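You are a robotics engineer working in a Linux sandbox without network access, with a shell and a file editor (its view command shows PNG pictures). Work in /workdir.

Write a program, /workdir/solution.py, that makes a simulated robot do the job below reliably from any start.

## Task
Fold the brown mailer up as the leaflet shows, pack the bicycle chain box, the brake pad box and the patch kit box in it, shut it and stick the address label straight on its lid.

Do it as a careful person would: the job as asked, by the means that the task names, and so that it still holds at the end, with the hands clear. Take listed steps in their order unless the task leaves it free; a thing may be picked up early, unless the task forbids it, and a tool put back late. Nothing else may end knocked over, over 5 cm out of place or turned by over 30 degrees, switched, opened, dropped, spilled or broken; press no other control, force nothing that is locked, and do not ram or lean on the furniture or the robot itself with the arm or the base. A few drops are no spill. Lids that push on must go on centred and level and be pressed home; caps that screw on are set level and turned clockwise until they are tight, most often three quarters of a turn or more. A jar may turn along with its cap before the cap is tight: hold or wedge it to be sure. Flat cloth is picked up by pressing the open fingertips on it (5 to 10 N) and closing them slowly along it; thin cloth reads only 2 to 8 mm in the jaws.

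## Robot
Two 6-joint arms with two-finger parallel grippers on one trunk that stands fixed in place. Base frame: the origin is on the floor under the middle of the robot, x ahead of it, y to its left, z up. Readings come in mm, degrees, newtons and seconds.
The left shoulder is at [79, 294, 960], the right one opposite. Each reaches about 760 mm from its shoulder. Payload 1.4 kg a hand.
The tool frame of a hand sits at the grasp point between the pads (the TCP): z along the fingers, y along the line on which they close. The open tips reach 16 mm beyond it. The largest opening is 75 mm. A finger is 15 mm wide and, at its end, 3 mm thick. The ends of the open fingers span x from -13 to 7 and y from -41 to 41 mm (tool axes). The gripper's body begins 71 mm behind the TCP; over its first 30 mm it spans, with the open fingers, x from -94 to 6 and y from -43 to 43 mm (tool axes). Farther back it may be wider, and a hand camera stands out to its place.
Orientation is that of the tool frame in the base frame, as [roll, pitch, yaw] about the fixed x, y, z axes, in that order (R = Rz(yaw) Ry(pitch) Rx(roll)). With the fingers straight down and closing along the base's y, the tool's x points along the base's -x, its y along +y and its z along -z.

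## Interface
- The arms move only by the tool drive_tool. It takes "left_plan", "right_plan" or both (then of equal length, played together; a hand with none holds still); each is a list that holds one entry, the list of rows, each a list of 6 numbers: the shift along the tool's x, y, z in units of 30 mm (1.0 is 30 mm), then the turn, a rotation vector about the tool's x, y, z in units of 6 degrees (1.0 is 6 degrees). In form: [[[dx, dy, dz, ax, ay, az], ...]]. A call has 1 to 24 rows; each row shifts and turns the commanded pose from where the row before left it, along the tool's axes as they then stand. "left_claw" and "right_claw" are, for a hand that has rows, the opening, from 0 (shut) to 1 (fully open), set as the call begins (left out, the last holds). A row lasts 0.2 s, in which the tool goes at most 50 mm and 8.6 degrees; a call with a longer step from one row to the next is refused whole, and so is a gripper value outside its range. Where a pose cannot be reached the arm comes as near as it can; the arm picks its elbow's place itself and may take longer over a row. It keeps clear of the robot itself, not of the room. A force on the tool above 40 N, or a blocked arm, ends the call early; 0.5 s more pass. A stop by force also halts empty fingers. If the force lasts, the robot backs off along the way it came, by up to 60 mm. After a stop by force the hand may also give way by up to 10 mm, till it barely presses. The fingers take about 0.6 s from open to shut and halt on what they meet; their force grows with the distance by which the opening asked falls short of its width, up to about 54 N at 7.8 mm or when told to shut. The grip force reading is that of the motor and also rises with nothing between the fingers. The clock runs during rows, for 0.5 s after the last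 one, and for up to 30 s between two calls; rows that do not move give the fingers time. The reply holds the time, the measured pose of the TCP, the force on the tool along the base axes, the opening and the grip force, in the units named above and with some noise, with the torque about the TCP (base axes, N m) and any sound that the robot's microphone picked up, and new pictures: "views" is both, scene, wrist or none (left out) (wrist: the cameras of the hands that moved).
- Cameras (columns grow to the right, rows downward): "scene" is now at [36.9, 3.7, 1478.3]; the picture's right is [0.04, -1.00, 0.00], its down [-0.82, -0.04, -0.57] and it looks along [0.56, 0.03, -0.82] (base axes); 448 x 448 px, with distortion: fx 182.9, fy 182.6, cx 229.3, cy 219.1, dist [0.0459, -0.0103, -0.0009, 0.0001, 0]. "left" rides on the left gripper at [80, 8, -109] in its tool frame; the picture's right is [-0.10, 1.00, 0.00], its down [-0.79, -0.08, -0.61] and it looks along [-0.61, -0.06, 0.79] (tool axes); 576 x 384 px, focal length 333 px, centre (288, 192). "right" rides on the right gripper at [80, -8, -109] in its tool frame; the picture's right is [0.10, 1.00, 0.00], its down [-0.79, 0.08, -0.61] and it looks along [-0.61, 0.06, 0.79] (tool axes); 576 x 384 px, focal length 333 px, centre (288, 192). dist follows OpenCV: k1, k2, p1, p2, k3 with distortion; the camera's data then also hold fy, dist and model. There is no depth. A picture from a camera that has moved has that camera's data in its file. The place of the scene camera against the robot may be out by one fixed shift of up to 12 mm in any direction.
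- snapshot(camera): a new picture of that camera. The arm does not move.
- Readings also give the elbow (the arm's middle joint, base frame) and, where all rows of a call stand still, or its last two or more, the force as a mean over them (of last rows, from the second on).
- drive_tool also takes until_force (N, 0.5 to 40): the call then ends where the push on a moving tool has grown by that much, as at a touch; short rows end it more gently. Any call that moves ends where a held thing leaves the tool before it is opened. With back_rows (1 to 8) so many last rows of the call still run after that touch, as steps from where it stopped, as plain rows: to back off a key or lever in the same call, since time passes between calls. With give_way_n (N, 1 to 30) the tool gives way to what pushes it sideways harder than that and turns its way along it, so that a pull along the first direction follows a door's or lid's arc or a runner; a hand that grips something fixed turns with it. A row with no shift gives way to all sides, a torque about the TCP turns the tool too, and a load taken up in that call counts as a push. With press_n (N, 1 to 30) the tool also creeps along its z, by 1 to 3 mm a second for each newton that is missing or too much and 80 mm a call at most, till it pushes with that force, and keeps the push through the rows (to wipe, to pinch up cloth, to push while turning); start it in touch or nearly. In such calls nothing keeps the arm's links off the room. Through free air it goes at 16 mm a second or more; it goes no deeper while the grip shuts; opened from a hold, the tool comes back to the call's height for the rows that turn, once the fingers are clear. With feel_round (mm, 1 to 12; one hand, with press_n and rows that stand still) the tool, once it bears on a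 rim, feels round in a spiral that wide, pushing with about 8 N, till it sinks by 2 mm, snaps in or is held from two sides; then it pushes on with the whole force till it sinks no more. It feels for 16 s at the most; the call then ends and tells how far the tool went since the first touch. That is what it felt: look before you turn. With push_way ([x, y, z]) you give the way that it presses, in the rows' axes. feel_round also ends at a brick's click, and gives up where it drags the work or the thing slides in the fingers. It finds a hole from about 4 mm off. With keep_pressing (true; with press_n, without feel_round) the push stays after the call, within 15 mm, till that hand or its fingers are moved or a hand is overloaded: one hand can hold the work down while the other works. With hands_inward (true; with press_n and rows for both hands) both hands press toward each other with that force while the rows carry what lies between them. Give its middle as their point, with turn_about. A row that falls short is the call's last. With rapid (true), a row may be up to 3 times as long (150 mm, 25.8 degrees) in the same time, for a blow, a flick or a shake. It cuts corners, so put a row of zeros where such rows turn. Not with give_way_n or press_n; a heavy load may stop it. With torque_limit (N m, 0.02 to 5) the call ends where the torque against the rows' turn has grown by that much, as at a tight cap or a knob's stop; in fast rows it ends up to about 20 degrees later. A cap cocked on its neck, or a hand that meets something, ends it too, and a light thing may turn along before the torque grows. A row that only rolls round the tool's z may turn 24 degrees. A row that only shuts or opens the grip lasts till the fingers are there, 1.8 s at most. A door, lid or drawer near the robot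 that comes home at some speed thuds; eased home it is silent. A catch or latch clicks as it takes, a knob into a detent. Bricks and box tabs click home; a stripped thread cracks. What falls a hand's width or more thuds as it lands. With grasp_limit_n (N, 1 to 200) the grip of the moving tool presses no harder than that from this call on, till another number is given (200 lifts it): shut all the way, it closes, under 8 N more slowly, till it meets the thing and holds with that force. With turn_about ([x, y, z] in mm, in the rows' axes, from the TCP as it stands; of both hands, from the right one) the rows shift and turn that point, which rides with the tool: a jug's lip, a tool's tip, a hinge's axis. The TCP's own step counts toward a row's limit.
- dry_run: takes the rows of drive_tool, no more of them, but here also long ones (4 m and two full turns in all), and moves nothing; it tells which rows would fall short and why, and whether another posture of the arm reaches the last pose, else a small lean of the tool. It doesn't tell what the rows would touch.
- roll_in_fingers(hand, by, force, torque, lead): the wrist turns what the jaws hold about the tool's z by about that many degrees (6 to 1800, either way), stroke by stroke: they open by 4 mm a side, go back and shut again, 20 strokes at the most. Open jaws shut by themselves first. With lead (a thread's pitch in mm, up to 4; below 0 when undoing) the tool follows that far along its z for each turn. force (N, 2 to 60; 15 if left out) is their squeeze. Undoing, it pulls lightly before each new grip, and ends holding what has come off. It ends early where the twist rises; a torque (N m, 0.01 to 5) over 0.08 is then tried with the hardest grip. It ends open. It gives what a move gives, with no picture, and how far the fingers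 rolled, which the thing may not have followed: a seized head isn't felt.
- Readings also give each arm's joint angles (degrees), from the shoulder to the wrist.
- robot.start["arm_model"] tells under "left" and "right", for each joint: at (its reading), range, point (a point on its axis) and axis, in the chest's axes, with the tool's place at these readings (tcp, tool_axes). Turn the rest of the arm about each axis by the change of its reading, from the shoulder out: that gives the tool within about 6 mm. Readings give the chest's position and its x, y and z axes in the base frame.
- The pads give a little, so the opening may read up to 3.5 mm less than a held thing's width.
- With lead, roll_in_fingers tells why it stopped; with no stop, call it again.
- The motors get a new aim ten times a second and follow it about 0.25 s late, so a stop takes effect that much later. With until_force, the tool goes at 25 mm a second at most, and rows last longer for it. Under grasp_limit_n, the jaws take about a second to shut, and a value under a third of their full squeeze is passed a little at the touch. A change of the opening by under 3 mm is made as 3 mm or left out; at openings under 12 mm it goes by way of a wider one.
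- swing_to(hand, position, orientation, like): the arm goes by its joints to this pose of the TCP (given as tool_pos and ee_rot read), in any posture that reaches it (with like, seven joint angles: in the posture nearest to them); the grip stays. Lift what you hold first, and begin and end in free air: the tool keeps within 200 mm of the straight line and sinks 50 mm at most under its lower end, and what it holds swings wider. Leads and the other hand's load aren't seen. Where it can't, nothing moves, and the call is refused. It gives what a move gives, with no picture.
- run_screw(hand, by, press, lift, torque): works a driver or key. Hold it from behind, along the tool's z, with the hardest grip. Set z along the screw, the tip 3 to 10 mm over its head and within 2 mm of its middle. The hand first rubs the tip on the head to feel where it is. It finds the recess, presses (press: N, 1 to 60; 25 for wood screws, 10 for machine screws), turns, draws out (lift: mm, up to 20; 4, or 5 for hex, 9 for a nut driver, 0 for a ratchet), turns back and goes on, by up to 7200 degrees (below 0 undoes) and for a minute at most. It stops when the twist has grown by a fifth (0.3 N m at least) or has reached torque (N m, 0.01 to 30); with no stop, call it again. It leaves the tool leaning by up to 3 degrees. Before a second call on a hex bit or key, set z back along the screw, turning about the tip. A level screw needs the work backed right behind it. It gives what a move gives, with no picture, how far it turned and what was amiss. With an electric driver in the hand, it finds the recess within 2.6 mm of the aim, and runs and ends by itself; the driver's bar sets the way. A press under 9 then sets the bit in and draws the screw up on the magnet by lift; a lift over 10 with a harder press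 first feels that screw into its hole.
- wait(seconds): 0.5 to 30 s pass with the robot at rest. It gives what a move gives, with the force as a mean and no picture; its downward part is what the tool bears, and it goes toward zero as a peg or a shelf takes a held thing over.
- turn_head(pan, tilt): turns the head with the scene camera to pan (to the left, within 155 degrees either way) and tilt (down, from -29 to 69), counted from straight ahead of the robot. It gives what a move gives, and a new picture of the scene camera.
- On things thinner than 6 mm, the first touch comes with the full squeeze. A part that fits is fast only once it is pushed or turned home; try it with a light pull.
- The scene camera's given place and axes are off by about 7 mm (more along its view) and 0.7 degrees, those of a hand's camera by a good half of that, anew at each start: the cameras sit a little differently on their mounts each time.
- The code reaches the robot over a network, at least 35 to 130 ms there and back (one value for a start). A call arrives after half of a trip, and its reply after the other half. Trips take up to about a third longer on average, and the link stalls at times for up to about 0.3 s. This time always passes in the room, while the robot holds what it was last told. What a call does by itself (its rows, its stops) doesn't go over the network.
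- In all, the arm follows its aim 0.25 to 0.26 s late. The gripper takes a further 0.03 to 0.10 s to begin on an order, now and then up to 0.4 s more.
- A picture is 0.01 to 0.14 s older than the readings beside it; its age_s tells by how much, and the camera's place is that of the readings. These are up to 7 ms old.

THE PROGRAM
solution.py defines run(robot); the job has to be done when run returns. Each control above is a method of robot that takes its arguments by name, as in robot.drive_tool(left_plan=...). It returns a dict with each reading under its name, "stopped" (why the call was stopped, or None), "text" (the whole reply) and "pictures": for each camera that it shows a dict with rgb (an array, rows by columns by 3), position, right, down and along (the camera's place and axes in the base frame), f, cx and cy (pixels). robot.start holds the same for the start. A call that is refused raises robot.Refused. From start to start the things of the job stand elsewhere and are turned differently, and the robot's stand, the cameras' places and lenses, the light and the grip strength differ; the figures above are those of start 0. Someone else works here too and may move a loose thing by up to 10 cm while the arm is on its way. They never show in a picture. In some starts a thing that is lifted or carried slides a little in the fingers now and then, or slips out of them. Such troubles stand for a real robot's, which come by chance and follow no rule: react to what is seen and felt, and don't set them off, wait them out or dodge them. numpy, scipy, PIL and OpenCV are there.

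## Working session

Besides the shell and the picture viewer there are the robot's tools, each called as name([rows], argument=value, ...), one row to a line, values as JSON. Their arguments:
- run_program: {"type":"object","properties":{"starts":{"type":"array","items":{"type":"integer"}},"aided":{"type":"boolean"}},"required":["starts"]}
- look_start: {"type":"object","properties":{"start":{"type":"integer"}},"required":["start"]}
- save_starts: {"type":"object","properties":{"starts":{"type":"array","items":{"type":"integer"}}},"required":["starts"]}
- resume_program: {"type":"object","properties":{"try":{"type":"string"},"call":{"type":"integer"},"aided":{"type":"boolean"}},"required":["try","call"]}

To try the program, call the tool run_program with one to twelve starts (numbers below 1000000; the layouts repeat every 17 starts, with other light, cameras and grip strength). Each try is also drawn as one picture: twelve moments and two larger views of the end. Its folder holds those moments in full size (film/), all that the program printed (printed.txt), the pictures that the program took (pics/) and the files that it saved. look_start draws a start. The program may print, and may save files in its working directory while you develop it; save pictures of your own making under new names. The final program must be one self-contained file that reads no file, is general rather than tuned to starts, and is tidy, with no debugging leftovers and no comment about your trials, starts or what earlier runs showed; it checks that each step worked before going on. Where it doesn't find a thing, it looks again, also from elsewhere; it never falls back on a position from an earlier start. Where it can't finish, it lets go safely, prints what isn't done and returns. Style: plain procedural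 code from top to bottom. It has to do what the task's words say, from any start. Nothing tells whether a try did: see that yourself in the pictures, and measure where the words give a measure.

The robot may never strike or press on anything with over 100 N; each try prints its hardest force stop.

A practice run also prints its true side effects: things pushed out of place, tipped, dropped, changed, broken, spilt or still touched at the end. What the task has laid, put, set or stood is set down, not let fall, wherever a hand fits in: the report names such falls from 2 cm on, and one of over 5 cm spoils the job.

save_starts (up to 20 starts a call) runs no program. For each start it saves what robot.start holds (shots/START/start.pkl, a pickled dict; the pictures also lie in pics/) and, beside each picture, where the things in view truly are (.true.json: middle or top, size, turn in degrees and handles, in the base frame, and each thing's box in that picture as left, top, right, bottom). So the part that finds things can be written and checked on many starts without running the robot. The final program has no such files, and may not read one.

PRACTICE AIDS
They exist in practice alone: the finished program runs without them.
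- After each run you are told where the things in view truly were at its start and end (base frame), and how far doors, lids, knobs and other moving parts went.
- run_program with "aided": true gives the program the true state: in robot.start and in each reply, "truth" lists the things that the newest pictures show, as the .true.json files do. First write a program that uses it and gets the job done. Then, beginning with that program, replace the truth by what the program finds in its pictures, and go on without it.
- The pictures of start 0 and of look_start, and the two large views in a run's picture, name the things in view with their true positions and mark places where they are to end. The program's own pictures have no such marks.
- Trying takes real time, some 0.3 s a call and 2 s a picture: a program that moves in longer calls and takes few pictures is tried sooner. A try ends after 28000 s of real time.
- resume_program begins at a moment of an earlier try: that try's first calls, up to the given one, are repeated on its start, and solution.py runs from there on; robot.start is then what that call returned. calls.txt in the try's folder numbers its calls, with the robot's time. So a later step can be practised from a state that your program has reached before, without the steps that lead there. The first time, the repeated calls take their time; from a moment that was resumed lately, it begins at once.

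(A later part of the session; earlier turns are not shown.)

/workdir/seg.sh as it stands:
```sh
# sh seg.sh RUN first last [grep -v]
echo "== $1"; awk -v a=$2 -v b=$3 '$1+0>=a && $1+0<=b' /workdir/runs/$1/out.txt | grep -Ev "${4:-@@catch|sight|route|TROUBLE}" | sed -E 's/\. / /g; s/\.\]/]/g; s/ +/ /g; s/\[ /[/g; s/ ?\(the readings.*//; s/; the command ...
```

run_program(starts=[204,207,208,211,214,217,219,220], aided=true)

```text
start 204: the program ran to its end; ended at 1570 s after 990 calls; force stops 0; side effects: post label feed on the floor; post label on the floor; picture: runs/088_start204/film.png
truly, at the start (base frame, mm): brown mailer middle [489.0, -9.0, 751.0], turned -64.0 degrees; bicycle chain box middle [526.0, 278.0, 760.0], turned 155.0 degrees; brown mailer inside top [493.0, -7.0, 753.0], turned -64.0 degrees; brake pad box middle [481.0, 412.0, 759.0], turned -81.0 degrees; patch kit box middle [412.0, -264.0, 760.0], turned -2.0 degrees; address label middle [525.0, -269.0, 826.0], turned -106.0 degrees; brown mailer left inner wall middle [412.0, 150.0, 751.0], turned to -0.0 degrees (shut 90.0, open 0.0); brown mailer left wall top middle [425.0, 123.0, 751.0], turned to -0.0 degrees (shut 90.0, open 0.0); brown mailer left outer wall middle [438.0, 96.0, 751.0], turned to -0.0 degrees (shut 90.0, open 0.0); brown mailer left front ear middle [375.0, 54.0, 751.0], turned to -0.0 degrees (shut 90.0, open 0.0); brown mailer left back ear middle [510.0, 120.0, 751.0], turned to 0.0 degrees (shut 90.0, open 0.0); brown mailer left lid wing middle [583.0, 145.0, 751.0], turned to 0.0 degrees (shut 90.0, open 0.0); brown mailer front wall middle [421.0, -42.0, 751.0], turned to 0.0 degrees (shut 90.0, open 0.0); brown mailer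 back wall middle [558.0, 25.0, 751.0], turned to -0.0 degrees (shut 90.0, open 0.0); brown mailer lid middle [625.0, 58.0, 751.0], turned to -0.0 degrees (shut 90.0, open 0.0); label feeder middle [576.0, -283.0, 787.0], turned -106.0 degrees
truly, at the end (base frame, mm): address label middle [401.0, 347.0, 0.0], turned 34.0 degrees; brown mailer left wall top middle [413.0, 158.0, 806.0], turned to 94.4 degrees (shut 90.0, open 0.0); brown mailer left outer wall middle [413.0, 161.0, 779.0], turned to 89.5 degrees (shut 90.0, open 0.0); brown mailer left inner wall middle [413.0, 154.0, 779.0], turned to 84.9 degrees (shut 90.0, open 0.0); brown mailer left lid wing middle [414.0, 147.0, 785.0], turned to 95.6 degrees (shut 90.0, open 0.0); brown mailer front wall middle [361.0, 74.0, 779.0], turned to 89.2 degrees (shut 90.0, open 0.0); brown mailer tuck flap middle [364.0, 74.0, 778.0], turned to 88.0 degrees (shut 90.0, open 0.0); brown mailer lid middle [410.0, 72.0, 804.0], turned to 91.5 degrees (shut 90.0, open 0.0); brown mailer back wall middle [458.0, 71.0, 779.0], turned to 91.2 degrees (shut 90.0, open 0.0); brown mailer right wall top middle [407.0, -13.0, 806.0], turned to 92.7 degrees (shut 90.0, open 0.0); brown mailer right outer wall middle [407.0, -16.0, 779.0], turned to 89.5 degrees (shut 90.0, open 0.0); brown mailer right inner wall middle [407.0, -9.0, 779.0], turned to 86.5 degrees (shut 90.0, open 0.0)
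truly, parts that move: brown mailer left inner wall turns from 90 (shut) to 0 (open) degrees: -0 at the start, -0 to 109.6 on the way, 84.9 at the end; brown mailer left wall top turns from 90 (shut) to 0 (open) degrees: -0 at the start, -0.1 to 99.5 on the way, 94.4 at the end; brown mailer left outer wall turns from 90 (shut) to 0 (open) degrees: -0 at the start, -0 to 90.4 on the way, 89.5 at the end; brown mailer left front ear turns from 90 (shut) to 0 (open) degrees: -0 at the start, -26.3 to 137.3 on the way, 89.4 at the end; brown mailer left back ear turns from 90 (shut) to 0 (open) degrees: 0 at the start, -18.7 to 144.3 on the way, 89.4 at the end; brown mailer left lid wing turns from 90 (shut) to 0 (open) degrees: 0 at the start, -6 to 167.2 on the way, 95.6 at the end; brown mailer front wall turns from 90 (shut) to 0 (open) degrees: 0 at the start, -1.3 to 147.8 on the way, 89.2 at the end; brown mailer back wall turns from 90 (shut) to 0 (open) degrees: -0 at the start, -0 to 143.1 on the way, 91.2 at the end
Trouble while sticking the label on: the label is not between the fingers
Trouble while sticking the label on: the label could not be measured
Trouble while sticking the label on: the label could not be measured

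start 207: the program ran to its end; ended at 232 s after 127 calls; force stops 0; side effects: none; picture: runs/088_start207/film.png
truly, at the start (base frame, mm): brown mailer middle [450.0, 140.0, 751.0], turned -102.0 degrees; bicycle chain box middle [445.0, 431.0, 760.0], turned 139.0 degrees; brown mailer inside top [454.0, 139.0, 753.0], turned -102.0 degrees; brake pad box middle [559.0, 384.0, 759.0], turned -171.0 degrees; patch kit box middle [432.0, -236.0, 760.0], turned 15.0 degrees; brown mailer right front ear middle [354.0, 52.0, 751.0], turned to -0.0 degrees (shut 90.0, open 0.0); brown mailer right inner wall middle [413.0, -33.0, 751.0], turned to -0.0 degrees (shut 90.0, open 0.0); brown mailer right wall top middle [419.0, -3.0, 751.0], turned to -0.0 degrees (shut 90.0, open 0.0); brown mailer right outer wall middle [426.0, 27.0, 751.0], turned to -0.0 degrees (shut 90.0, open 0.0); brown mailer front wall middle [376.0, 156.0, 751.0], turned to 0.0 degrees (shut 90.0, open 0.0); brown mailer right back ear middle [501.0, 21.0, 751.0], turned to 0.0 degrees (shut 90.0, open 0.0); paint shaker start button middle [483.0, 720.0, 910.0], slid to -0.0 (shut 0.0, open 3.0); brown mailer back wall middle [525.0, 124.0, 751.0], turned to -0.0 degrees (shut 90.0, open 0.0); brown mailer right lid wing middle [578.0, 14.0, 751.0], turned to 0.0 degrees (shut 90.0, open 0.0); brown mailer left front ear middle [399.0, 260.0, 751.0], turned to -0.0 degrees (shut 90.0, open 0.0); brown mailer left inner wall middle [487.0, 313.0, 751.0], turned to -0.0 degrees (shut 90.0, open 0.0)
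truly, at the end (base frame, mm): brown mailer middle [440.0, 136.0, 752.0], turned -99.0 degrees; bicycle chain box middle [445.0, 431.0, 760.0], turned 139.0 degrees; brown mailer inside top [444.0, 135.0, 753.0], turned -99.0 degrees; brake pad box middle [559.0, 384.0, 759.0], turned -171.0 degrees; patch kit box middle [440.0, -278.0, 760.0], turned 0.0 degrees; address label middle [669.0, -158.0, 826.0], turned -82.0 degrees; brown mailer left front ear middle [383.0, 253.0, 752.0], turned to 0.0 degrees (shut 90.0, open 0.0); brown mailer front wall middle [365.0, 148.0, 752.0], turned to 0.0 degrees (shut 90.0, open 0.0); brown mailer left outer wall middle [458.0, 251.0, 752.0], turned to 0.0 degrees (shut 90.0, open 0.0); brown mailer left wall top middle [463.0, 281.0, 752.0], turned to 0.0 degrees (shut 90.0, open 0.0); brown mailer left inner wall middle [468.0, 311.0, 752.0], turned to -0.0 degrees (shut 90.0, open 0.0); brown mailer right front ear middle [349.0, 43.0, 752.0], turned to 0.0 degrees (shut 90.0, open 0.0); brown mailer left back ear middle [531.0, 229.0, 752.0], turned to 0.0 degrees (shut 90.0, open 0.0); brown mailer right inner wall middle [412.0, -39.0, 752.0], turned to -0.0 degrees (shut 90.0, open 0.0); brown mailer back wall middle [515.0, 124.0, 752.0], turned to -0.0 degrees (shut 90.0, open 0.0); brown mailer right outer wall middle [421.0, 22.0, 752.0], turned to -0.0 degrees (shut 90.0, open 0.0)
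truly, parts that move: brown mailer right front ear turns from 90 (shut) to 0 (open) degrees: -0 at the start, -0 to -0 on the way, 0 at the end; brown mailer right inner wall turns from 90 (shut) to 0 (open) degrees: -0 at the start, -0 to -0 on the way, -0 at the end; brown mailer right wall top turns from 90 (shut) to 0 (open) degrees: -0 at the start, -0 to 0.2 on the way, 0.2 at the end; brown mailer right outer wall turns from 90 (shut) to 0 (open) degrees: -0 at the start, -0 to -0 on the way, -0 at the end; brown mailer front wall turns from 90 (shut) to 0 (open) degrees: 0 at the start, 0 to 0 on the way, 0 at the end; brown mailer right back ear turns from 90 (shut) to 0 (open) degrees: 0 at the start, 0 to 0 on the way, 0 at the end; paint shaker start button slides from 0 (shut) to 3 (open) mm: -0 at the start, -0 to -0 on the way, -0 at the end; brown mailer back wall turns from 90 (shut) to 0 (open) degrees: -0 at the start, -0 to -0 on the way, -0 at the end
Trouble while raising the front and back walls: the arm was stopped: stopped in row 24 (left hand): the arm was blocked; the commanded pose is now the measured one
Trouble while raising the front and back walls: the arm was stopped: stopped in row 24 (left hand): the arm was blocked (hand on something outside); the commanded pose is now the measured one
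Trouble while raising the front and back walls: the arm was stopped: stopped in row 24 (left hand): the arm was blocked; the commanded pose is now the measured one

start 208: the program ran to its end; ended at 1165 s after 649 calls; force stops 1, the hardest at 40 N; side effects: none; picture: runs/088_start208/film.png
truly, at the start (base frame, mm): brown mailer middle [482.0, -6.0, 751.0], turned -100.0 degrees; bicycle chain box middle [457.0, 357.0, 760.0], turned -156.0 degrees; brown mailer inside top [486.0, -6.0, 753.0], turned -100.0 degrees; brake pad box middle [651.0, 264.0, 759.0], turned 140.0 degrees; patch kit box middle [435.0, -379.0, 760.0], turned -4.0 degrees; address label middle [579.0, -228.0, 826.0], turned -112.0 degrees; brown mailer right front ear middle [389.0, -97.0, 751.0], turned to -0.0 degrees (shut 90.0, open 0.0); brown mailer left front ear middle [427.0, 112.0, 751.0], turned to -0.0 degrees (shut 90.0, open 0.0); brown mailer front wall middle [407.0, 8.0, 751.0], turned to 0.0 degrees (shut 90.0, open 0.0); brown mailer right inner wall middle [450.0, -180.0, 751.0], turned to -0.0 degrees (shut 90.0, open 0.0); brown mailer right wall top middle [456.0, -150.0, 751.0], turned to -0.0 degrees (shut 90.0, open 0.0); brown mailer right outer wall middle [461.0, -120.0, 751.0], turned to -0.0 degrees (shut 90.0, open 0.0); brown mailer left outer wall middle [503.0, 108.0, 751.0], turned to -0.0 degrees (shut 90.0, open 0.0); brown mailer left wall top middle [508.0, 139.0, 751.0], turned to -0.0 degrees (shut 90.0, open 0.0); brown mailer left inner wall middle [514.0, 168.0, 751.0], turned to -0.0 degrees (shut 90.0, open 0.0); brown mailer right back ear middle [537.0, -124.0, 751.0], turned to 0.0 degrees (shut 90.0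, open 0.0)
truly, at the end (base frame, mm): brown mailer middle [415.0, 84.0, 751.0], turned -95.0 degrees; bicycle chain box middle [451.0, 415.0, 760.0], turned -180.0 degrees; brown mailer inside top [419.0, 84.0, 753.0], turned -95.0 degrees; brake pad box middle [651.0, 264.0, 759.0], turned 140.0 degrees; patch kit box middle [435.0, -379.0, 760.0], turned -4.0 degrees; address label middle [579.0, -228.0, 826.0], turned -112.0 degrees; brown mailer left front ear middle [391.0, 176.0, 780.0], turned to 76.3 degrees (shut 90.0, open 0.0); brown mailer left inner wall middle [430.0, 260.0, 753.0], turned to 1.1 degrees (shut 90.0, open 0.0); brown mailer left wall top middle [427.0, 230.0, 752.0], turned to 1.0 degrees (shut 90.0, open 0.0); brown mailer left outer wall middle [425.0, 200.0, 752.0], turned to 0.2 degrees (shut 90.0, open 0.0); brown mailer front wall middle [364.0, 88.0, 779.0], turned to 83.7 degrees (shut 90.0, open 0.0); brown mailer left lid wing middle [497.0, 174.0, 851.0], turned to 1.1 degrees (shut 90.0, open 0.0); brown mailer left back ear middle [459.0, 173.0, 782.0], turned to 69.4 degrees (shut 90.0, open 0.0); brown mailer right wall top middle [406.0, -38.0, 798.0], turned to 44.5 degrees (shut 90.0, open 0.0); brown mailer lid middle [490.0, 78.0, 851.0], turned to -1.2 degrees (shut 90.0, open 0.0); brown mailer tuck flap middle [508.0, 77.0, 920.0], turned to -0.0 degrees (shut 90.0, open 0.0)
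truly, parts that move: brown mailer right front ear turns from 90 (shut) to 0 (open) degrees: -0 at the start, -28.6 to 138.3 on the way, 81.2 at the end; brown mailer left front ear turns from 90 (shut) to 0 (open) degrees: -0 at the start, -28.6 to 142.2 on the way, 76.3 at the end; brown mailer front wall turns from 90 (shut) to 0 (open) degrees: 0 at the start, 0 to 148.8 on the way, 83.7 at the end; brown mailer right inner wall turns from 90 (shut) to 0 (open) degrees: -0 at the start, -0 to 120.2 on the way, 71.2 at the end; brown mailer right wall top turns from 90 (shut) to 0 (open) degrees: -0 at the start, -0 to 81.6 on the way, 44.5 at the end; brown mailer right outer wall turns from 90 (shut) to 0 (open) degrees: -0 at the start, -0 to 90.5 on the way, 51.6 at the end; brown mailer left outer wall turns from 90 (shut) to 0 (open) degrees: -0 at the start, -0 to 3.3 on the way, 0.2 at the end; brown mailer left wall top turns from 90 (shut) to 0 (open) degrees: -0 at the start, -0 to 2.5 on the way, 1 at the end
Trouble while raising the front and back walls: the arm was stopped: stopped in row 24 (left hand): the arm was blocked (hand on something outside); the commanded pose is now the measured one
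Trouble while raising the front and back walls: the arm was stopped: stopped in row 24 (left hand): the arm was blocked (hand on something outside); the commanded pose is now the measured one
Trouble while folding the right side wall: the arm was stopped: stopped in row 11 (left hand): the force on the tool passed its limit at 40 N (the readings are from after the stop); the commanded pose is now the measured one

start 211: the program ran to its end; ended at 1047 s after 609 calls; force stops 1, the hardest at 40 N; side effects: none; picture: runs/088_start211/film.png
truly, at the start (base frame, mm): brown mailer middle [444.0, -48.0, 751.0], turned -53.0 degrees; bicycle chain box middle [360.0, 280.0, 760.0], turned -56.0 degrees; brown mailer inside top [447.0, -46.0, 753.0], turned -53.0 degrees; brake pad box middle [469.0, 208.0, 759.0], turned -97.0 degrees; patch kit box middle [326.0, -269.0, 760.0], turned -115.0 degrees; address label middle [441.0, -313.0, 826.0], turned -92.0 degrees; brown mailer left inner wall middle [338.0, 93.0, 751.0], turned to -0.0 degrees (shut 90.0, open 0.0); brown mailer left wall top middle [356.0, 69.0, 751.0], turned to -0.0 degrees (shut 90.0, open 0.0); brown mailer left outer wall middle [375.0, 45.0, 751.0], turned to -0.0 degrees (shut 90.0, open 0.0); brown mailer left front ear middle [320.0, -8.0, 751.0], turned to -0.0 degrees (shut 90.0, open 0.0); brown mailer right front ear middle [447.0, -178.0, 751.0], turned to -0.0 degrees (shut 90.0, open 0.0); brown mailer front wall middle [383.0, -94.0, 751.0], turned to 0.0 degrees (shut 90.0, open 0.0); brown mailer left back ear middle [441.0, 82.0, 751.0], turned to 0.0 degrees (shut 90.0, open 0.0); label feeder middle [494.0, -315.0, 787.0], turned -92.0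 degrees; brown mailer right outer wall middle [513.0, -141.0, 751.0], turned to -0.0 degrees (shut 90.0, open 0.0); brown mailer left lid wing middle [508.0, 120.0, 751.0], turned to 0.0 degrees (shut 90.0, open 0.0)
truly, at the end (base frame, mm): brown mailer middle [409.0, 81.0, 751.0], turned -89.0 degrees; bicycle chain box middle [534.0, 298.0, 760.0], turned 1.0 degrees; brown mailer inside top [413.0, 81.0, 753.0], turned -89.0 degrees; brake pad box middle [577.0, 220.0, 759.0], turned 91.0 degrees; patch kit box middle [326.0, -269.0, 760.0], turned -115.0 degrees; address label middle [441.0, -313.0, 826.0], turned -92.0 degrees; brown mailer left front ear middle [378.0, 170.0, 779.0], turned to 77.0 degrees (shut 90.0, open 0.0); brown mailer left inner wall middle [406.0, 258.0, 753.0], turned to -0.0 degrees (shut 90.0, open 0.0); brown mailer left wall top middle [407.0, 228.0, 752.0], turned to 0.2 degrees (shut 90.0, open 0.0); brown mailer left lid wing middle [470.0, 179.0, 853.0], turned to -0.7 degrees (shut 90.0, open 0.0); brown mailer left outer wall middle [407.0, 197.0, 752.0], turned to 1.0 degrees (shut 90.0, open 0.0); brown mailer left back ear middle [439.0, 171.0, 780.0], turned to 79.8 degrees (shut 90.0, open 0.0); brown mailer front wall middle [359.0, 80.0, 779.0], turned to 86.9 degrees (shut 90.0, open 0.0); label feeder middle [494.0, -315.0, 787.0], turned -92.0 degrees; brown mailer tuck flap middle [481.0, 83.0, 924.0], turned to -0.0 degrees (shut 90.0, open 0.0); brown mailer lid middle [472.0, 83.0, 853.0], turned to -0.5 degrees (shut 90.0, open 0.0)
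truly, parts that move: brown mailer left inner wall turns from 90 (shut) to 0 (open) degrees: -0 at the start, -0 to -0 on the way, -0 at the end; brown mailer left wall top turns from 90 (shut) to 0 (open) degrees: -0 at the start, -0 to 0.3 on the way, 0.2 at the end; brown mailer left outer wall turns from 90 (shut) to 0 (open) degrees: -0 at the start, -0 to 1.9 on the way, 1 at the end; brown mailer left front ear turns from 90 (shut) to 0 (open) degrees: -0 at the start, -24.7 to 137.6 on the way, 77 at the end; brown mailer right front ear turns from 90 (shut) to 0 (open) degrees: -0 at the start, -24.7 to 140.6 on the way, 83.7 at the end; brown mailer front wall turns from 90 (shut) to 0 (open) degrees: 0 at the start, -0.4 to 147.1 on the way, 86.9 at the end; brown mailer left back ear turns from 90 (shut) to 0 (open) degrees: 0 at the start, -18.8 to 140.9 on the way, 79.8 at the end; brown mailer right outer wall turns from 90 (shut) to 0 (open) degrees: -0 at the start, -0 to 90.5 on the way, 51.6 at the end
Trouble while folding the right side wall: the arm was stopped: stopped in row 1 (left hand): the force on the tool passed its limit at 40 N (the readings are from after the stop); the commanded pose is now the measured one

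start 214: the program ran to its end; ended at 428 s after 226 calls; force stops 3, the hardest at 41 N; side effects: none; picture: runs/088_start214/film.png
truly, at the start (base frame, mm): brown mailer middle [461.0, 36.0, 751.0], turned -112.0 degrees; bicycle chain box middle [598.0, 227.0, 760.0], turned -74.0 degrees; brown mailer inside top [465.0, 34.0, 753.0], turned -112.0 degrees; brake pad box middle [435.0, 343.0, 759.0], turned 155.0 degrees; patch kit box middle [403.0, -285.0, 760.0], turned 75.0 degrees; address label middle [525.0, -355.0, 826.0], turned -92.0 degrees; brown mailer right inner wall middle [395.0, -128.0, 751.0], turned to -0.0 degrees (shut 90.0, open 0.0); brown mailer right wall top middle [406.0, -100.0, 751.0], turned to -0.0 degrees (shut 90.0, open 0.0); brown mailer right front ear middle [352.0, -34.0, 751.0], turned to -0.0 degrees (shut 90.0, open 0.0); brown mailer right outer wall middle [418.0, -71.0, 751.0], turned to -0.0 degrees (shut 90.0, open 0.0); brown mailer front wall middle [391.0, 65.0, 751.0], turned to 0.0 degrees (shut 90.0, open 0.0); brown mailer left front ear middle [432.0, 163.0, 751.0], turned to -0.0 degrees (shut 90.0, open 0.0); brown mailer right back ear middle [491.0, -91.0, 751.0], turned to 0.0 degrees (shut 90.0, open 0.0); brown mailer left outer wall middle [505.0, 143.0, 751.0], turned to -0.0 degrees (shut 90.0, open 0.0); brown mailer left wall top middle [517.0, 172.0, 751.0], turned to -0.0 degrees (shut 90.0, open 0.0); brown mailer left inner wall middle [528.0, 200.0, 751.0], turned to -0.0 degrees (shut 90.0, open 0.0)
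truly, at the end (base frame, mm): brown mailer middle [422.0, 76.0, 752.0], turned -89.0 degrees; bicycle chain box middle [606.0, 234.0, 760.0], turned -65.0 degrees; brown mailer inside top [426.0, 76.0, 753.0], turned -89.0 degrees; brake pad box middle [546.0, 343.0, 759.0], turned -150.0 degrees; patch kit box middle [403.0, -285.0, 760.0], turned 75.0 degrees; address label middle [525.0, -355.0, 826.0], turned -92.0 degrees; brown mailer left front ear middle [346.0, 181.0, 752.0], turned to 0.0 degrees (shut 90.0, open 0.0); brown mailer left inner wall middle [420.0, 253.0, 752.0], turned to -0.0 degrees (shut 90.0, open 0.0); brown mailer left wall top middle [420.0, 223.0, 752.0], turned to 0.2 degrees (shut 90.0, open 0.0); brown mailer left outer wall middle [421.0, 192.0, 752.0], turned to 0.0 degrees (shut 90.0, open 0.0); brown mailer front wall middle [346.0, 75.0, 752.0], turned to 0.8 degrees (shut 90.0, open 0.0); brown mailer right inner wall middle [424.0, -101.0, 752.0], turned to 0.1 degrees (shut 90.0, open 0.0); brown mailer right front ear middle [348.0, -31.0, 752.0], turned to 0.0 degrees (shut 90.0, open 0.0); brown mailer left back ear middle [496.0, 183.0, 752.0], turned to 0.1 degrees (shut 90.0, open 0.0); brown mailer right wall top middle [424.0, -71.0, 752.0], turned to 0.1 degrees (shut 90.0, open 0.0); brown mailer right outer wall middle [423.0, -40.0, 752.0], turned to -0.0 degrees (shut 90.0, open 0.0)
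truly, parts that move: brown mailer right inner wall turns from 90 (shut) to 0 (open) degrees: -0 at the start, -0 to 0.1 on the way, 0.1 at the end; brown mailer right wall top turns from 90 (shut) to 0 (open) degrees: -0 at the start, -0 to 0.2 on the way, 0.1 at the end; brown mailer right front ear turns from 90 (shut) to 0 (open) degrees: -0 at the start, -0 to -0 on the way, 0 at the end; brown mailer right outer wall turns from 90 (shut) to 0 (open) degrees: -0 at the start, -0 to -0 on the way, -0 at the end; brown mailer front wall turns from 90 (shut) to 0 (open) degrees: 0 at the start, 0 to 5.3 on the way, 0.8 at the end; brown mailer left front ear turns from 90 (shut) to 0 (open) degrees: -0 at the start, -0 to -0 on the way, 0 at the end; brown mailer right back ear turns from 90 (shut) to 0 (open) degrees: 0 at the start, 0 to 0.1 on the way, 0.1 at the end; brown mailer left outer wall turns from 90 (shut) to 0 (open) degrees: -0 at the start, -0 to 0.2 on the way, 0 at the end
Trouble while raising the front and back walls: an arm fell short of its pose
Trouble while folding the right ears: the arm was stopped: stopped in row 5 (right hand): the force on the tool passed its limit at 40 N (the readings are from after the stop); the commanded pose is now the measured one
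Trouble while folding the right ears: the arm was stopped: stopped in row 5 (right hand): the force on the tool passed its limit at 40 N (the readings are from after the stop); the commanded pose is now the measured one
Trouble while folding the right ears: the arm was stopped: stopped in row 5 (right hand): the force on the tool passed its limit at 41 N (the readings are from after the stop); the commanded pose is now the measured one

start 217: the program ran to its end; ended at 274 s after 154 calls; force stops 0; side effects: none; picture: runs/088_start217/film.png
truly, at the start (base frame, mm): brown mailer middle [439.0, 161.0, 751.0], turned -124.0 degrees; bicycle chain box middle [384.0, 372.0, 760.0], turned -35.0 degrees; brown mailer inside top [443.0, 159.0, 753.0], turned -124.0 degrees; brake pad box middle [538.0, 500.0, 759.0], turned 80.0 degrees; patch kit box middle [389.0, -115.0, 760.0], turned 11.0 degrees; address label middle [532.0, -206.0, 826.0], turned -56.0 degrees; brown mailer left front ear middle [436.0, 291.0, 751.0], turned to -0.0 degrees (shut 90.0, open 0.0); brown mailer front wall middle [376.0, 204.0, 751.0], turned to 0.0 degrees (shut 90.0, open 0.0); brown mailer left outer wall middle [504.0, 258.0, 751.0], turned to -0.0 degrees (shut 90.0, open 0.0); brown mailer left wall top middle [521.0, 284.0, 751.0], turned to -0.0 degrees (shut 90.0, open 0.0); brown mailer right front ear middle [318.0, 115.0, 751.0], turned to -0.0 degrees (shut 90.0, open 0.0); brown mailer left inner wall middle [538.0, 308.0, 751.0], turned to -0.0 degrees (shut 90.0, open 0.0); brown mailer right outer wall middle [375.0, 65.0, 751.0], turned to -0.0 degrees (shut 90.0, open 0.0); brown mailer left back ear middle [561.0, 208.0, 751.0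], turned to 0.0 degrees (shut 90.0, open 0.0); brown mailer back wall middle [503.0, 119.0, 751.0], turned to -0.0 degrees (shut 90.0, open 0.0); brown mailer right wall top middle [358.0, 39.0, 751.0], turned to -0.0 degrees (shut 90.0, open 0.0)
truly, at the end (base frame, mm): brown mailer middle [436.0, 157.0, 752.0], turned -121.0 degrees; bicycle chain box middle [377.0, 436.0, 760.0], turned -1.0 degrees; brown mailer inside top [439.0, 155.0, 753.0], turned -121.0 degrees; brake pad box middle [538.0, 500.0, 759.0], turned 80.0 degrees; patch kit box middle [397.0, -260.0, 760.0], turned -1.0 degrees; address label middle [532.0, -206.0, 826.0], turned -56.0 degrees; brown mailer front wall middle [370.0, 196.0, 752.0], turned to 0.0 degrees (shut 90.0, open 0.0); brown mailer left front ear middle [426.0, 286.0, 752.0], turned to 0.0 degrees (shut 90.0, open 0.0); brown mailer right front ear middle [317.0, 104.0, 752.0], turned to 0.0 degrees (shut 90.0, open 0.0); brown mailer left outer wall middle [495.0, 256.0, 751.0], turned to -0.0 degrees (shut 90.0, open 0.0); brown mailer left wall top middle [511.0, 283.0, 752.0], turned to 0.1 degrees (shut 90.0, open 0.0); brown mailer right outer wall middle [376.0, 57.0, 752.0], turned to -0.0 degrees (shut 90.0, open 0.0); brown mailer left inner wall middle [526.0, 309.0, 752.0], turned to -0.0 degrees (shut 90.0, open 0.0); brown mailer right wall top middle [360.0, 31.0, 752.0], turned to 0.0 degrees (shut 90.0, open 0.0); brown mailer right inner wall middle [345.0, 5.0, 752.0], turned to 0.0 degrees (shut 90.0, open 0.0); brown mailer back wall middle [501.0, 118.0, 752.0], turned to 0.0 degrees (shut 90.0, open 0.0)
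truly, parts that move: brown mailer left front ear turns from 90 (shut) to 0 (open) degrees: -0 at the start, -0 to -0 on the way, 0 at the end; brown mailer front wall turns from 90 (shut) to 0 (open) degrees: 0 at the start, 0 to 0 on the way, 0 at the end; brown mailer left outer wall turns from 90 (shut) to 0 (open) degrees: -0 at the start, -0 to -0 on the way, -0 at the end; brown mailer left wall top turns from 90 (shut) to 0 (open) degrees: -0 at the start, -0 to 0.1 on the way, 0.1 at the end; brown mailer right front ear turns from 90 (shut) to 0 (open) degrees: -0 at the start, -0 to -0 on the way, 0 at the end; brown mailer left inner wall turns from 90 (shut) to 0 (open) degrees: -0 at the start, -0 to -0 on the way, -0 at the end; brown mailer right outer wall turns from 90 (shut) to 0 (open) degrees: -0 at the start, -0 to -0 on the way, -0 at the end; brown mailer left back ear turns from 90 (shut) to 0 (open) degrees: 0 at the start, 0 to 0 on the way, 0 at the end
Trouble while raising the front and back walls: the arm was stopped: stopped in row 24 (right hand): the arm was blocked (hand on something outside); the commanded pose is now the measured one
Trouble while raising the front and back walls: the arm was stopped: stopped in row 24 (left hand): the arm was blocked; the commanded pose is now the measured one
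Trouble while raising the front and back walls: the arm was stopped: stopped in row 24 (left hand): the arm was blocked; the commanded pose is now the measured one

start 219: the program ran to its end; ended at 1582 s after 1015 calls; force stops 0; side effects: none; picture: runs/088_start219/film.png
truly, at the start (base frame, mm): brown mailer middle [424.0, 14.0, 751.0], turned -76.0 degrees; bicycle chain box middle [395.0, 282.0, 760.0], turned -135.0 degrees; brown mailer inside top [428.0, 15.0, 753.0], turned -76.0 degrees; brake pad box middle [511.0, 257.0, 759.0], turned -126.0 degrees; patch kit box middle [389.0, -343.0, 760.0], turned 155.0 degrees; address label middle [590.0, -299.0, 826.0], turned -68.0 degrees; brown mailer left front ear middle [325.0, 99.0, 751.0], turned to -0.0 degrees (shut 90.0, open 0.0); brown mailer left outer wall middle [396.0, 127.0, 751.0], turned to -0.0 degrees (shut 90.0, open 0.0); brown mailer left wall top middle [388.0, 157.0, 751.0], turned to -0.0 degrees (shut 90.0, open 0.0); brown mailer left inner wall middle [381.0, 186.0, 751.0], turned to -0.0 degrees (shut 90.0, open 0.0); brown mailer front wall middle [350.0, -5.0, 751.0], turned to 0.0 degrees (shut 90.0, open 0.0); brown mailer right front ear middle [377.0, -107.0, 751.0], turned to -0.0 degrees (shut 90.0, open 0.0); brown mailer left back ear middle [471.0, 135.0, 751.0], turned to 0.0 degrees (shut 90.0, open 0.0); brown mailer right wall top middle [460.0, -128.0, 751.0], turned to -0.0 degrees (shut 90.0, open 0.0); brown mailer right outer wall middle [453.0, -98.0, 751.0], turned to -0.0 degrees (shut 90.0, open 0.0); brown mailer right inner wall middle [467.0, -157.0, 751.0], turned to -0.0 degrees (shut 90.0, open 0.0)
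truly, at the end (base frame, mm): address label middle [411.0, 28.0, 806.0], turned -94.0 degrees; brown mailer left wall top middle [415.0, 136.0, 806.0], turned to 93.2 degrees (shut 90.0, open 0.0); brown mailer left outer wall middle [415.0, 140.0, 779.0], turned to 89.5 degrees (shut 90.0, open 0.0); brown mailer left inner wall middle [415.0, 132.0, 779.0], turned to 86.0 degrees (shut 90.0, open 0.0); brown mailer front wall middle [361.0, 54.0, 779.0], turned to 89.1 degrees (shut 90.0, open 0.0); brown mailer tuck flap middle [364.0, 54.0, 778.0], turned to 88.0 degrees (shut 90.0, open 0.0); brown mailer lid middle [410.0, 51.0, 804.0], turned to 91.5 degrees (shut 90.0, open 0.0); brown mailer right wall top middle [405.0, -34.0, 806.0], turned to 92.4 degrees (shut 90.0, open 0.0); brown mailer right outer wall middle [404.0, -37.0, 779.0], turned to 89.5 degrees (shut 90.0, open 0.0); brown mailer right inner wall middle [405.0, -30.0, 779.0], turned to 86.8 degrees (shut 90.0, open 0.0); brown mailer back wall middle [458.0, 48.0, 779.0], turned to 91.3 degrees (shut 90.0, open 0.0); shaker hood middle [511.0, 590.0, 1065.0], turned to -0.0 degrees (shut 0.0, open 100.0); shaker carriage middle [540.0, 590.0, 971.0], slid to 0.0 (shut -12.0, open 12.0); label feeder middle [639.0, -279.0, 787.0], turned -68.0 degrees
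truly, parts that move: brown mailer left front ear turns from 90 (shut) to 0 (open) degrees: -0 at the start, -27.5 to 139.9 on the way, 89.4 at the end; brown mailer left outer wall turns from 90 (shut) to 0 (open) degrees: -0 at the start, -0 to 90.4 on the way, 89.5 at the end; brown mailer left wall top turns from 90 (shut) to 0 (open) degrees: -0 at the start, -0 to 99.5 on the way, 93.2 at the end; brown mailer left inner wall turns from 90 (shut) to 0 (open) degrees: -0 at the start, -0 to 109.7 on the way, 86 at the end; brown mailer front wall turns from 90 (shut) to 0 (open) degrees: 0 at the start, -1.7 to 148.1 on the way, 89.1 at the end; brown mailer right front ear turns from 90 (shut) to 0 (open) degrees: -0 at the start, -27.5 to 140.1 on the way, 89.4 at the end; brown mailer left back ear turns from 90 (shut) to 0 (open) degrees: 0 at the start, -18.6 to 142.7 on the way, 89.4 at the end; brown mailer right wall top turns from 90 (shut) to 0 (open) degrees: -0 at the start, -0 to 99.3 on the way, 92.4 at the end
Trouble while packing the bicycle chain box: an arm fell short of its pose

start 220: the program ran to its end; ended at 1110 s after 636 calls; force stops 0; side effects: none; picture: runs/088_start220/film.png
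truly, at the start (base frame, mm): brown mailer middle [437.0, 65.0, 751.0], turned -80.0 degrees; bicycle chain box middle [420.0, 349.0, 760.0], turned 0.0 degrees; brown mailer inside top [441.0, 66.0, 753.0], turned -80.0 degrees; brake pad box middle [551.0, 368.0, 759.0], turned -85.0 degrees; patch kit box middle [367.0, -165.0, 760.0], turned -62.0 degrees; address label middle [537.0, -157.0, 826.0], turned -111.0 degrees; brown mailer left front ear middle [345.0, 157.0, 751.0], turned to -0.0 degrees (shut 90.0, open 0.0); brown mailer left inner wall middle [407.0, 239.0, 751.0], turned to -0.0 degrees (shut 90.0, open 0.0); brown mailer left wall top middle [412.0, 210.0, 751.0], turned to -0.0 degrees (shut 90.0, open 0.0); brown mailer left outer wall middle [418.0, 179.0, 751.0], turned to -0.0 degrees (shut 90.0, open 0.0); brown mailer front wall middle [362.0, 52.0, 751.0], turned to 0.0 degrees (shut 90.0, open 0.0); brown mailer left back ear middle [493.0, 182.0, 751.0], turned to 0.0 degrees (shut 90.0, open 0.0); brown mailer back wall middle [512.0, 78.0, 751.0], turned to -0.0 degrees (shut 90.0, open 0.0); brown mailer left lid wing middle [570.0, 186.0, 751.0], turned to 0.0 degrees (shut 90.0, open 0.0); brown mailer right front ear middle [380.0, -52.0, 751.0], turned to -0.0 degrees (shut 90.0, open 0.0); brown mailer lid middle [586.0, 90.0, 751.0], turned to -0.0 degrees (shut 90.0, open 0.0)
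truly, at the end (base frame, mm): brown mailer middle [438.0, 69.0, 751.0], turned -104.0 degrees; bicycle chain box middle [432.0, 415.0, 760.0], turned 1.0 degrees; brown mailer inside top [441.0, 68.0, 753.0], turned -104.0 degrees; brake pad box middle [551.0, 368.0, 759.0], turned -85.0 degrees; patch kit box middle [372.0, -278.0, 760.0], turned 2.0 degrees; address label middle [537.0, -157.0, 826.0], turned -111.0 degrees; brown mailer left front ear middle [422.0, 179.0, 779.0], turned to 34.2 degrees (shut 90.0, open 0.0); brown mailer front wall middle [385.0, 82.0, 778.0], turned to 80.0 degrees (shut 90.0, open 0.0); brown mailer left inner wall middle [480.0, 241.0, 752.0], turned to -0.0 degrees (shut 90.0, open 0.0); brown mailer left wall top middle [473.0, 212.0, 752.0], turned to 0.6 degrees (shut 90.0, open 0.0); brown mailer left outer wall middle [465.0, 182.0, 752.0], turned to 0.2 degrees (shut 90.0, open 0.0); brown mailer right inner wall middle [411.0, -39.0, 825.0], turned to 19.2 degrees (shut 90.0, open 0.0); brown mailer right wall top middle [408.0, -50.0, 798.0], turned to 44.1 degrees (shut 90.0, open 0.0); brown mailer left back ear middle [494.0, 150.0, 781.0], turned to 70.1 degrees (shut 90.0, open 0.0); brown mailer left lid wing middle [531.0, 146.0, 852.0], turned to -1.3 degrees (shut 90.0, open 0.0); brown mailer right outer wall middle [412.0, -33.0, 773.0], turned to 50.8 degrees (shut 90.0, open 0.0)
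truly, parts that move: brown mailer left front ear turns from 90 (shut) to 0 (open) degrees: -0 at the start, -28.8 to 137.9 on the way, 34.2 at the end; brown mailer left inner wall turns from 90 (shut) to 0 (open) degrees: -0 at the start, -0 to -0 on the way, -0 at the end; brown mailer left wall top turns from 90 (shut) to 0 (open) degrees: -0 at the start, -0 to 0.7 on the way, 0.6 at the end; brown mailer left outer wall turns from 90 (shut) to 0 (open) degrees: -0 at the start, -0 to 3 on the way, 0.2 at the end; brown mailer front wall turns from 90 (shut) to 0 (open) degrees: 0 at the start, -0.3 to 148.8 on the way, 80 at the end; brown mailer left back ear turns from 90 (shut) to 0 (open) degrees: 0 at the start, -19.1 to 131.5 on the way, 70.1 at the end; brown mailer back wall turns from 90 (shut) to 0 (open) degrees: -0 at the start, -0 to 142.5 on the way, 77.4 at the end; brown mailer left lid wing turns from 90 (shut) to 0 (open) degrees: 0 at the start, -5.9 to 0.7 on the way, -1.3 at the end
Trouble while raising the front and back walls: the arm was stopped: stopped in row 24 (right hand): the arm was blocked (hand on something outside); the commanded pose is now the measured one
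Trouble while raising the front and back walls: the arm was stopped: stopped in row 24 (right hand): the arm was blocked (hand on something outside); the commanded pose is now the measured one
Trouble while folding the right side wall: the mailer is not where it was seen
Trouble while folding the right side wall: the arm was stopped: stopped in row 2 (left hand): the arm was blocked (forearm on something outside); the commanded pose is now the measured one
```

```bash
cd /workdir; grep -h END runs/088*/out.txt; sh seg.sh 088_start219 590 1100 '@@catch|sight|route|look at'; sh seg.sh 088_start204 880 1000 '@@catch|route'
```

```text
END calls 990 sim 1569.6 real 3155 cpu 118
END calls 127 sim 232.4 real 343 cpu 22
END calls 649 sim 1164.8 real 2334 cpu 94
END calls 609 sim 1046.8 real 2205 cpu 71
END calls 226 sim 428.2 real 680 cpu 41
END calls 154 sim 273.4 real 416 cpu 24
END calls 1015 sim 1582.3 real 3296 cpu 102
END calls 636 sim 1110.3 real 2071 cpu 86
== 088_start219
595 picked bicycle chain box 44.5 [-0.6 -0.7 -0.1] 
604 @down l [1 12 20] [-0 1 -1] w44 B[0 0 0] t0
609 extent bicycle chain box 283 [-46 12] [46 36] 
616 look 0.96 at [421 51 -91] err [5.1 -1.5 0.1] lwt+5 liw-4 rwt-6 riw+7 | fw=89 bw=89 lfe=89 lbe=89 low=90 lwt=82 liw=97 rfe=89 rbe=89 row=90 rwt=94 riw=85
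616 STEP packing the brake pad box 
618 shift brake pad box [517 259 -125.1] 10 [520 260 0] 
626 picked brake pad box 41.1 [-0.8 0.9 -0.6] 
635 STEP packing the brake pad box 
645 picked brake pad box 40.9 [0.9 0 2.8] 
653 @down l [27 7 35] [-0 1 -4] w41 B[0 0 0] t0
658 extent brake pad box 215 [-30 -30] [-6.3 40 ] 
665 look 0.96 at [421 50 -91] err [5.1 -1.7 0.2] lwt+5 liw-4 rwt-6 riw+7 | fw=89 bw=89 lfe=89 lbe=89 low=90 lwt=82 liw=97 rfe=89 rbe=89 row=90 rwt=94 riw=85
665 STEP packing the patch kit box 
675 picked patch kit box 37.0 [1.8 -1 3.1] 
684 @down r [25 6 38] [-1 1 -0] w37 B[0 0 0] t0
689 extent patch kit box 161 [26 -26] [46 46] 
696 look 0.97 at [421 50 -91] err [4.6 -1.6 0.1] lwt+5 liw-4 rwt-6 riw+6 | fw=89 bw=89 lfe=89 lbe=89 low=90 lwt=82 liw=97 rfe=89 rbe=89 row=90 rwt=94 riw=85
696 STEP folding the right wing 
706 @wall l [87 -20 35] [1 1 -15] w9 B[-1 0 0] t0
737 @wing r [40 38 98] [-2 3 -2] w0 l=-4 rlw=168 B[0 -1 -1] t0
751 look 0.96 at [419 50 -92] err [4.4 -1.5 0.3] lwt+5 liw-4 rwt-6 riw+6 | fw=89 bw=89 lfe=89 lbe=89 low=90 lwt=82 liw=97 rfe=89 rbe=89 rlw=98 row=90 rwt=94 riw=85
751 STEP folding the left wing 
759 @wall r [85 -18 37] [1 1 -14] w9 riw=87 B[2 2 0] t0
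783 @wing l [41 38 95] [-1 -0 1] w0 llw=167 l=-3 B[0 1 0] t0
797 look 0.97 at [419 52 -92] err [3.9 -0.7 0.4] lwt+5 liw-4 rwt-4 riw+5 | fw=90 bw~89 lfe=89 lbe=89 llw=94 low=90 lwt=82 liw=97 rfe=89 rbe=89 rlw=98 row=90 rwt=92 riw=87
797 STEP bending the tuck flap 
804 @wall l [86 -21 32] [-0 0 -17] w9 B[-2 -1 0] t0
821 @tuck r [28 45 153] [-1 1 -2] w2 tf=85 B[-1 -1 0] t0
837 look 0.94 at [418 51 -92] err [3.8 -1.6 0.1] lwt+5 liw-4 rwt-4 riw+5 | fw=90 bw~89 tf=46 lfe=89 lbe=89 llw=94 low=90 lwt=83 liw=97 rfe=89 rbe=89 rlw=98 row=90 rwt=92 
837 STEP shutting the lid 
846 @on top l [89 -14 52] [-0 1 -20] w0 liw=85 lwt=94 B[-1 0 0] t0
855 @shut r [9 10 153] [-0 0 -1] w75 l=2 B[0 0 0] t0
859 @shut r [7 -5 153] [-0 -3 -1] w75 l=10 B[0 0 0] t0
862 @shut r [8 -16 151] [0 -4 -1] w75 l=17 B[0 0 0] t0
864 @shut r [9 -31 148] [1 -6 0] w75 l=27 B[-2 -1 -2] t0
871 @shut r [8 -23 139] [1 -0 -0] w46 l=32 tf=48 B[-3 -2 -2] t0
874 @shut r [8 -26 130] [1 -1 -2] w42 l=36 tf=65 B[-3 -2 -2] t0
878 @shut r [8 -31 116] [-1 2 -3] w42 l=44 tf=75 B[-3 -2 -2] t0
881 @shut r [8 -30 103] [-1 6 -3] w40 l=49 tf=92 B[-3 -2 -2] t0
884 @shut r [8 -26 95] [-1 3 -3] w37 l=54 tf=108 B[-3 -2 -2] t0
886 @shut r [8 -26 89] [-0 2 -4] w37 l=57 tf=111 B[-3 -2 -2] t0
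890 @shut r [7 -22 85] [0 1 -2] w35 tf=122 B[-3 -2 -2] t0
894 @shut r [6 -27 83] [-0 1 -3] w36 l=59 tf=118 B[-3 -2 -2] t0
901 @shut r [13 -61 67] [-1 -0 -1] w71 l=77 tf=100 B[-3 -2 -2] t0
905 @shut r [12 -62 60] [-2 1 -2] w71 l=82 tf=96 B[-3 -2 -2] t0
907 @shut r [8 -62 55] [-1 1 -2] w71 l=86 tf=93 B[-3 -2 -2] t0
919 look 0.97 at [414 52 -94] err [2.6 -0.4 -0 ] llw+9 lwt-6 liw+6 rlw+7 rwt-4 riw+5 | fw=89 bw=91 l=92 tf=88 lfe=89 lbe=89 llw=94 low=90 lwt=94 liw=86 rfe=89 rbe=89 rlw=
919 STEP sticking the label on 
922 label 0.41 [-20.2 -14.1 0.2] 0.00 
925 pitch 28 13.4 
931 @ready r [364 158 78] [-0 -0 -0] w36 B[1 0 0] t0
937 @pinched r [349 189 78] [0 3 0] w0 B[1 0 0] t0
939 @rock r [350 190 80] [1 -0 5] w1 10 5.5 B[1 0 0] t0
941 @rock r [348 189 80] [-1 -2 0] w1 -10 5.1 B[1 0 0] t0
943 @rock r [353 191 82] [0 5 2] w1 14 6.1 B[1 0 0] t0
945 @rock r [348 189 80] [-1 0 1] w1 -14 5.8 B[1 0 0] t0
947 @rock r [356 193 84] [-1 1 3] w1 18 6.8 B[1 0 0] t0
949 @rock r [349 199 108] [-0 0 0] w0 -18 -2.2 B[1 0 0] t0
951 @taken r [349 189 133] [0 0 0] w0 B[1 0 0] t0
960 label 0.75 [0.1 5.6 3.9] 30.2 
966 label 0.74 [4.9 -1 -1.1] 34.9 
972 label 0.72 [1.3 -0.6 -0.3] 34.5 
974 @laid r [23 -18 63] [-3 0 -2] w0 B[1 1 0] t0
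984 @slipped r [25 -48 66] [1 -0 1] w8 B[1 1 0] t0
990 label 0.89 [1.7 -4.6 -0.9] 0.00 
1003 @smoothed r [66 -24 64] [-1 -1 0] w0 B[1 -1 0] t0
1008 @smoothed r [-7 29 63] [-2 2 0] w0 B[1 -1 0] t0
1014 label 0.92 [1.9 -5 -1.1] 0.00 
== 088_start204
880 look 0.96 at [409 77 -92] err [-0.8 4.7 0 ] tf-5 llw+9 lwt-6 liw+7 rlw+6 rwt-4 riw+5 | fw=89 bw=91 l=92 tf=88 lfe=89 lbe=89 llw=96 low=90 lwt=94 liw=85 rfe=89 rbe=89 
880 STEP sticking the label on 
882 sight left 0.79 99 at [409 77 -92] err [-1.4 4.8 -0.1] tf-6 llw+9 lwt-6 liw+7 rlw+6 rwt-4 riw+5
883 label 0.41 [-19.9 -14.1 0.1] 0.00 
886 look at label [489.6 -385.6 0.4] 0.28 err [88.6 -732.6 -33.6]
888 look at label None 0 
924 look at label [336.6 -397.4 0.1] 0.50 err [-64.4 -744.4 -33.9]
926 look at label [337.6 -369.8 90.9] 0.49 err [-63.4 -716.8 56.9]
928 look at label [323.4 -395.9 90.7] 0.50 err [-77.6 -742.9 56.7]
928 TROUBLE the label could not be measured 
935 look 0.96 at [409 77 -92] err [-1.4 5.3 0.1] tf-6 llw+8 lwt-6 liw+7 rlw+7 rwt-4 riw+5 | fw=89 bw=91 l=92 tf=88 lfe=89 lbe=89 llw=96 low=90 lwt=94 liw=85 rfe=89 rbe=89
935 STEP sticking the label on 
937 sight left 0.82 109 at [408 77 -92] err [-1.8 5.3 -0.2] tf-5 llw+8 lwt-6 liw+7 rlw+7 rwt-4 riw+5
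938 label 0.40 [-19.7 -14.7 0.2] 0.00 
941 look at label [336.6 -398.8 0.4] 0.59 err [-64.4 -745.8 -33.6]
943 look at label [334.9 -422.6 0.1] 0.50 err [-66.1 -769.6 -33.9]
979 look at label [323.3 -384.6 90.6] 0.50 err [-77.7 -731.6 56.6]
981 look at label [333.7 -367.2 91.1] 0.50 err [-67.3 -714.2 57.1]
983 look at label [322.3 -395.4 90.5] 0.50 err [-78.7 -742.4 56.5]
983 TROUBLE the label could not be measured 
990 look 0.97 at [409 77 -92] err [-1.2 5.1 0.1] tf-5 llw+8 lwt-6 liw+7 rlw+6 rwt-4 riw+5 | fw=89 bw=91 l=92 tf=88 lfe=89 lbe=89 llw=96 low=90 lwt=94 liw=85 rfe=89 rbe=89
990 STEP sticking the label on 
```

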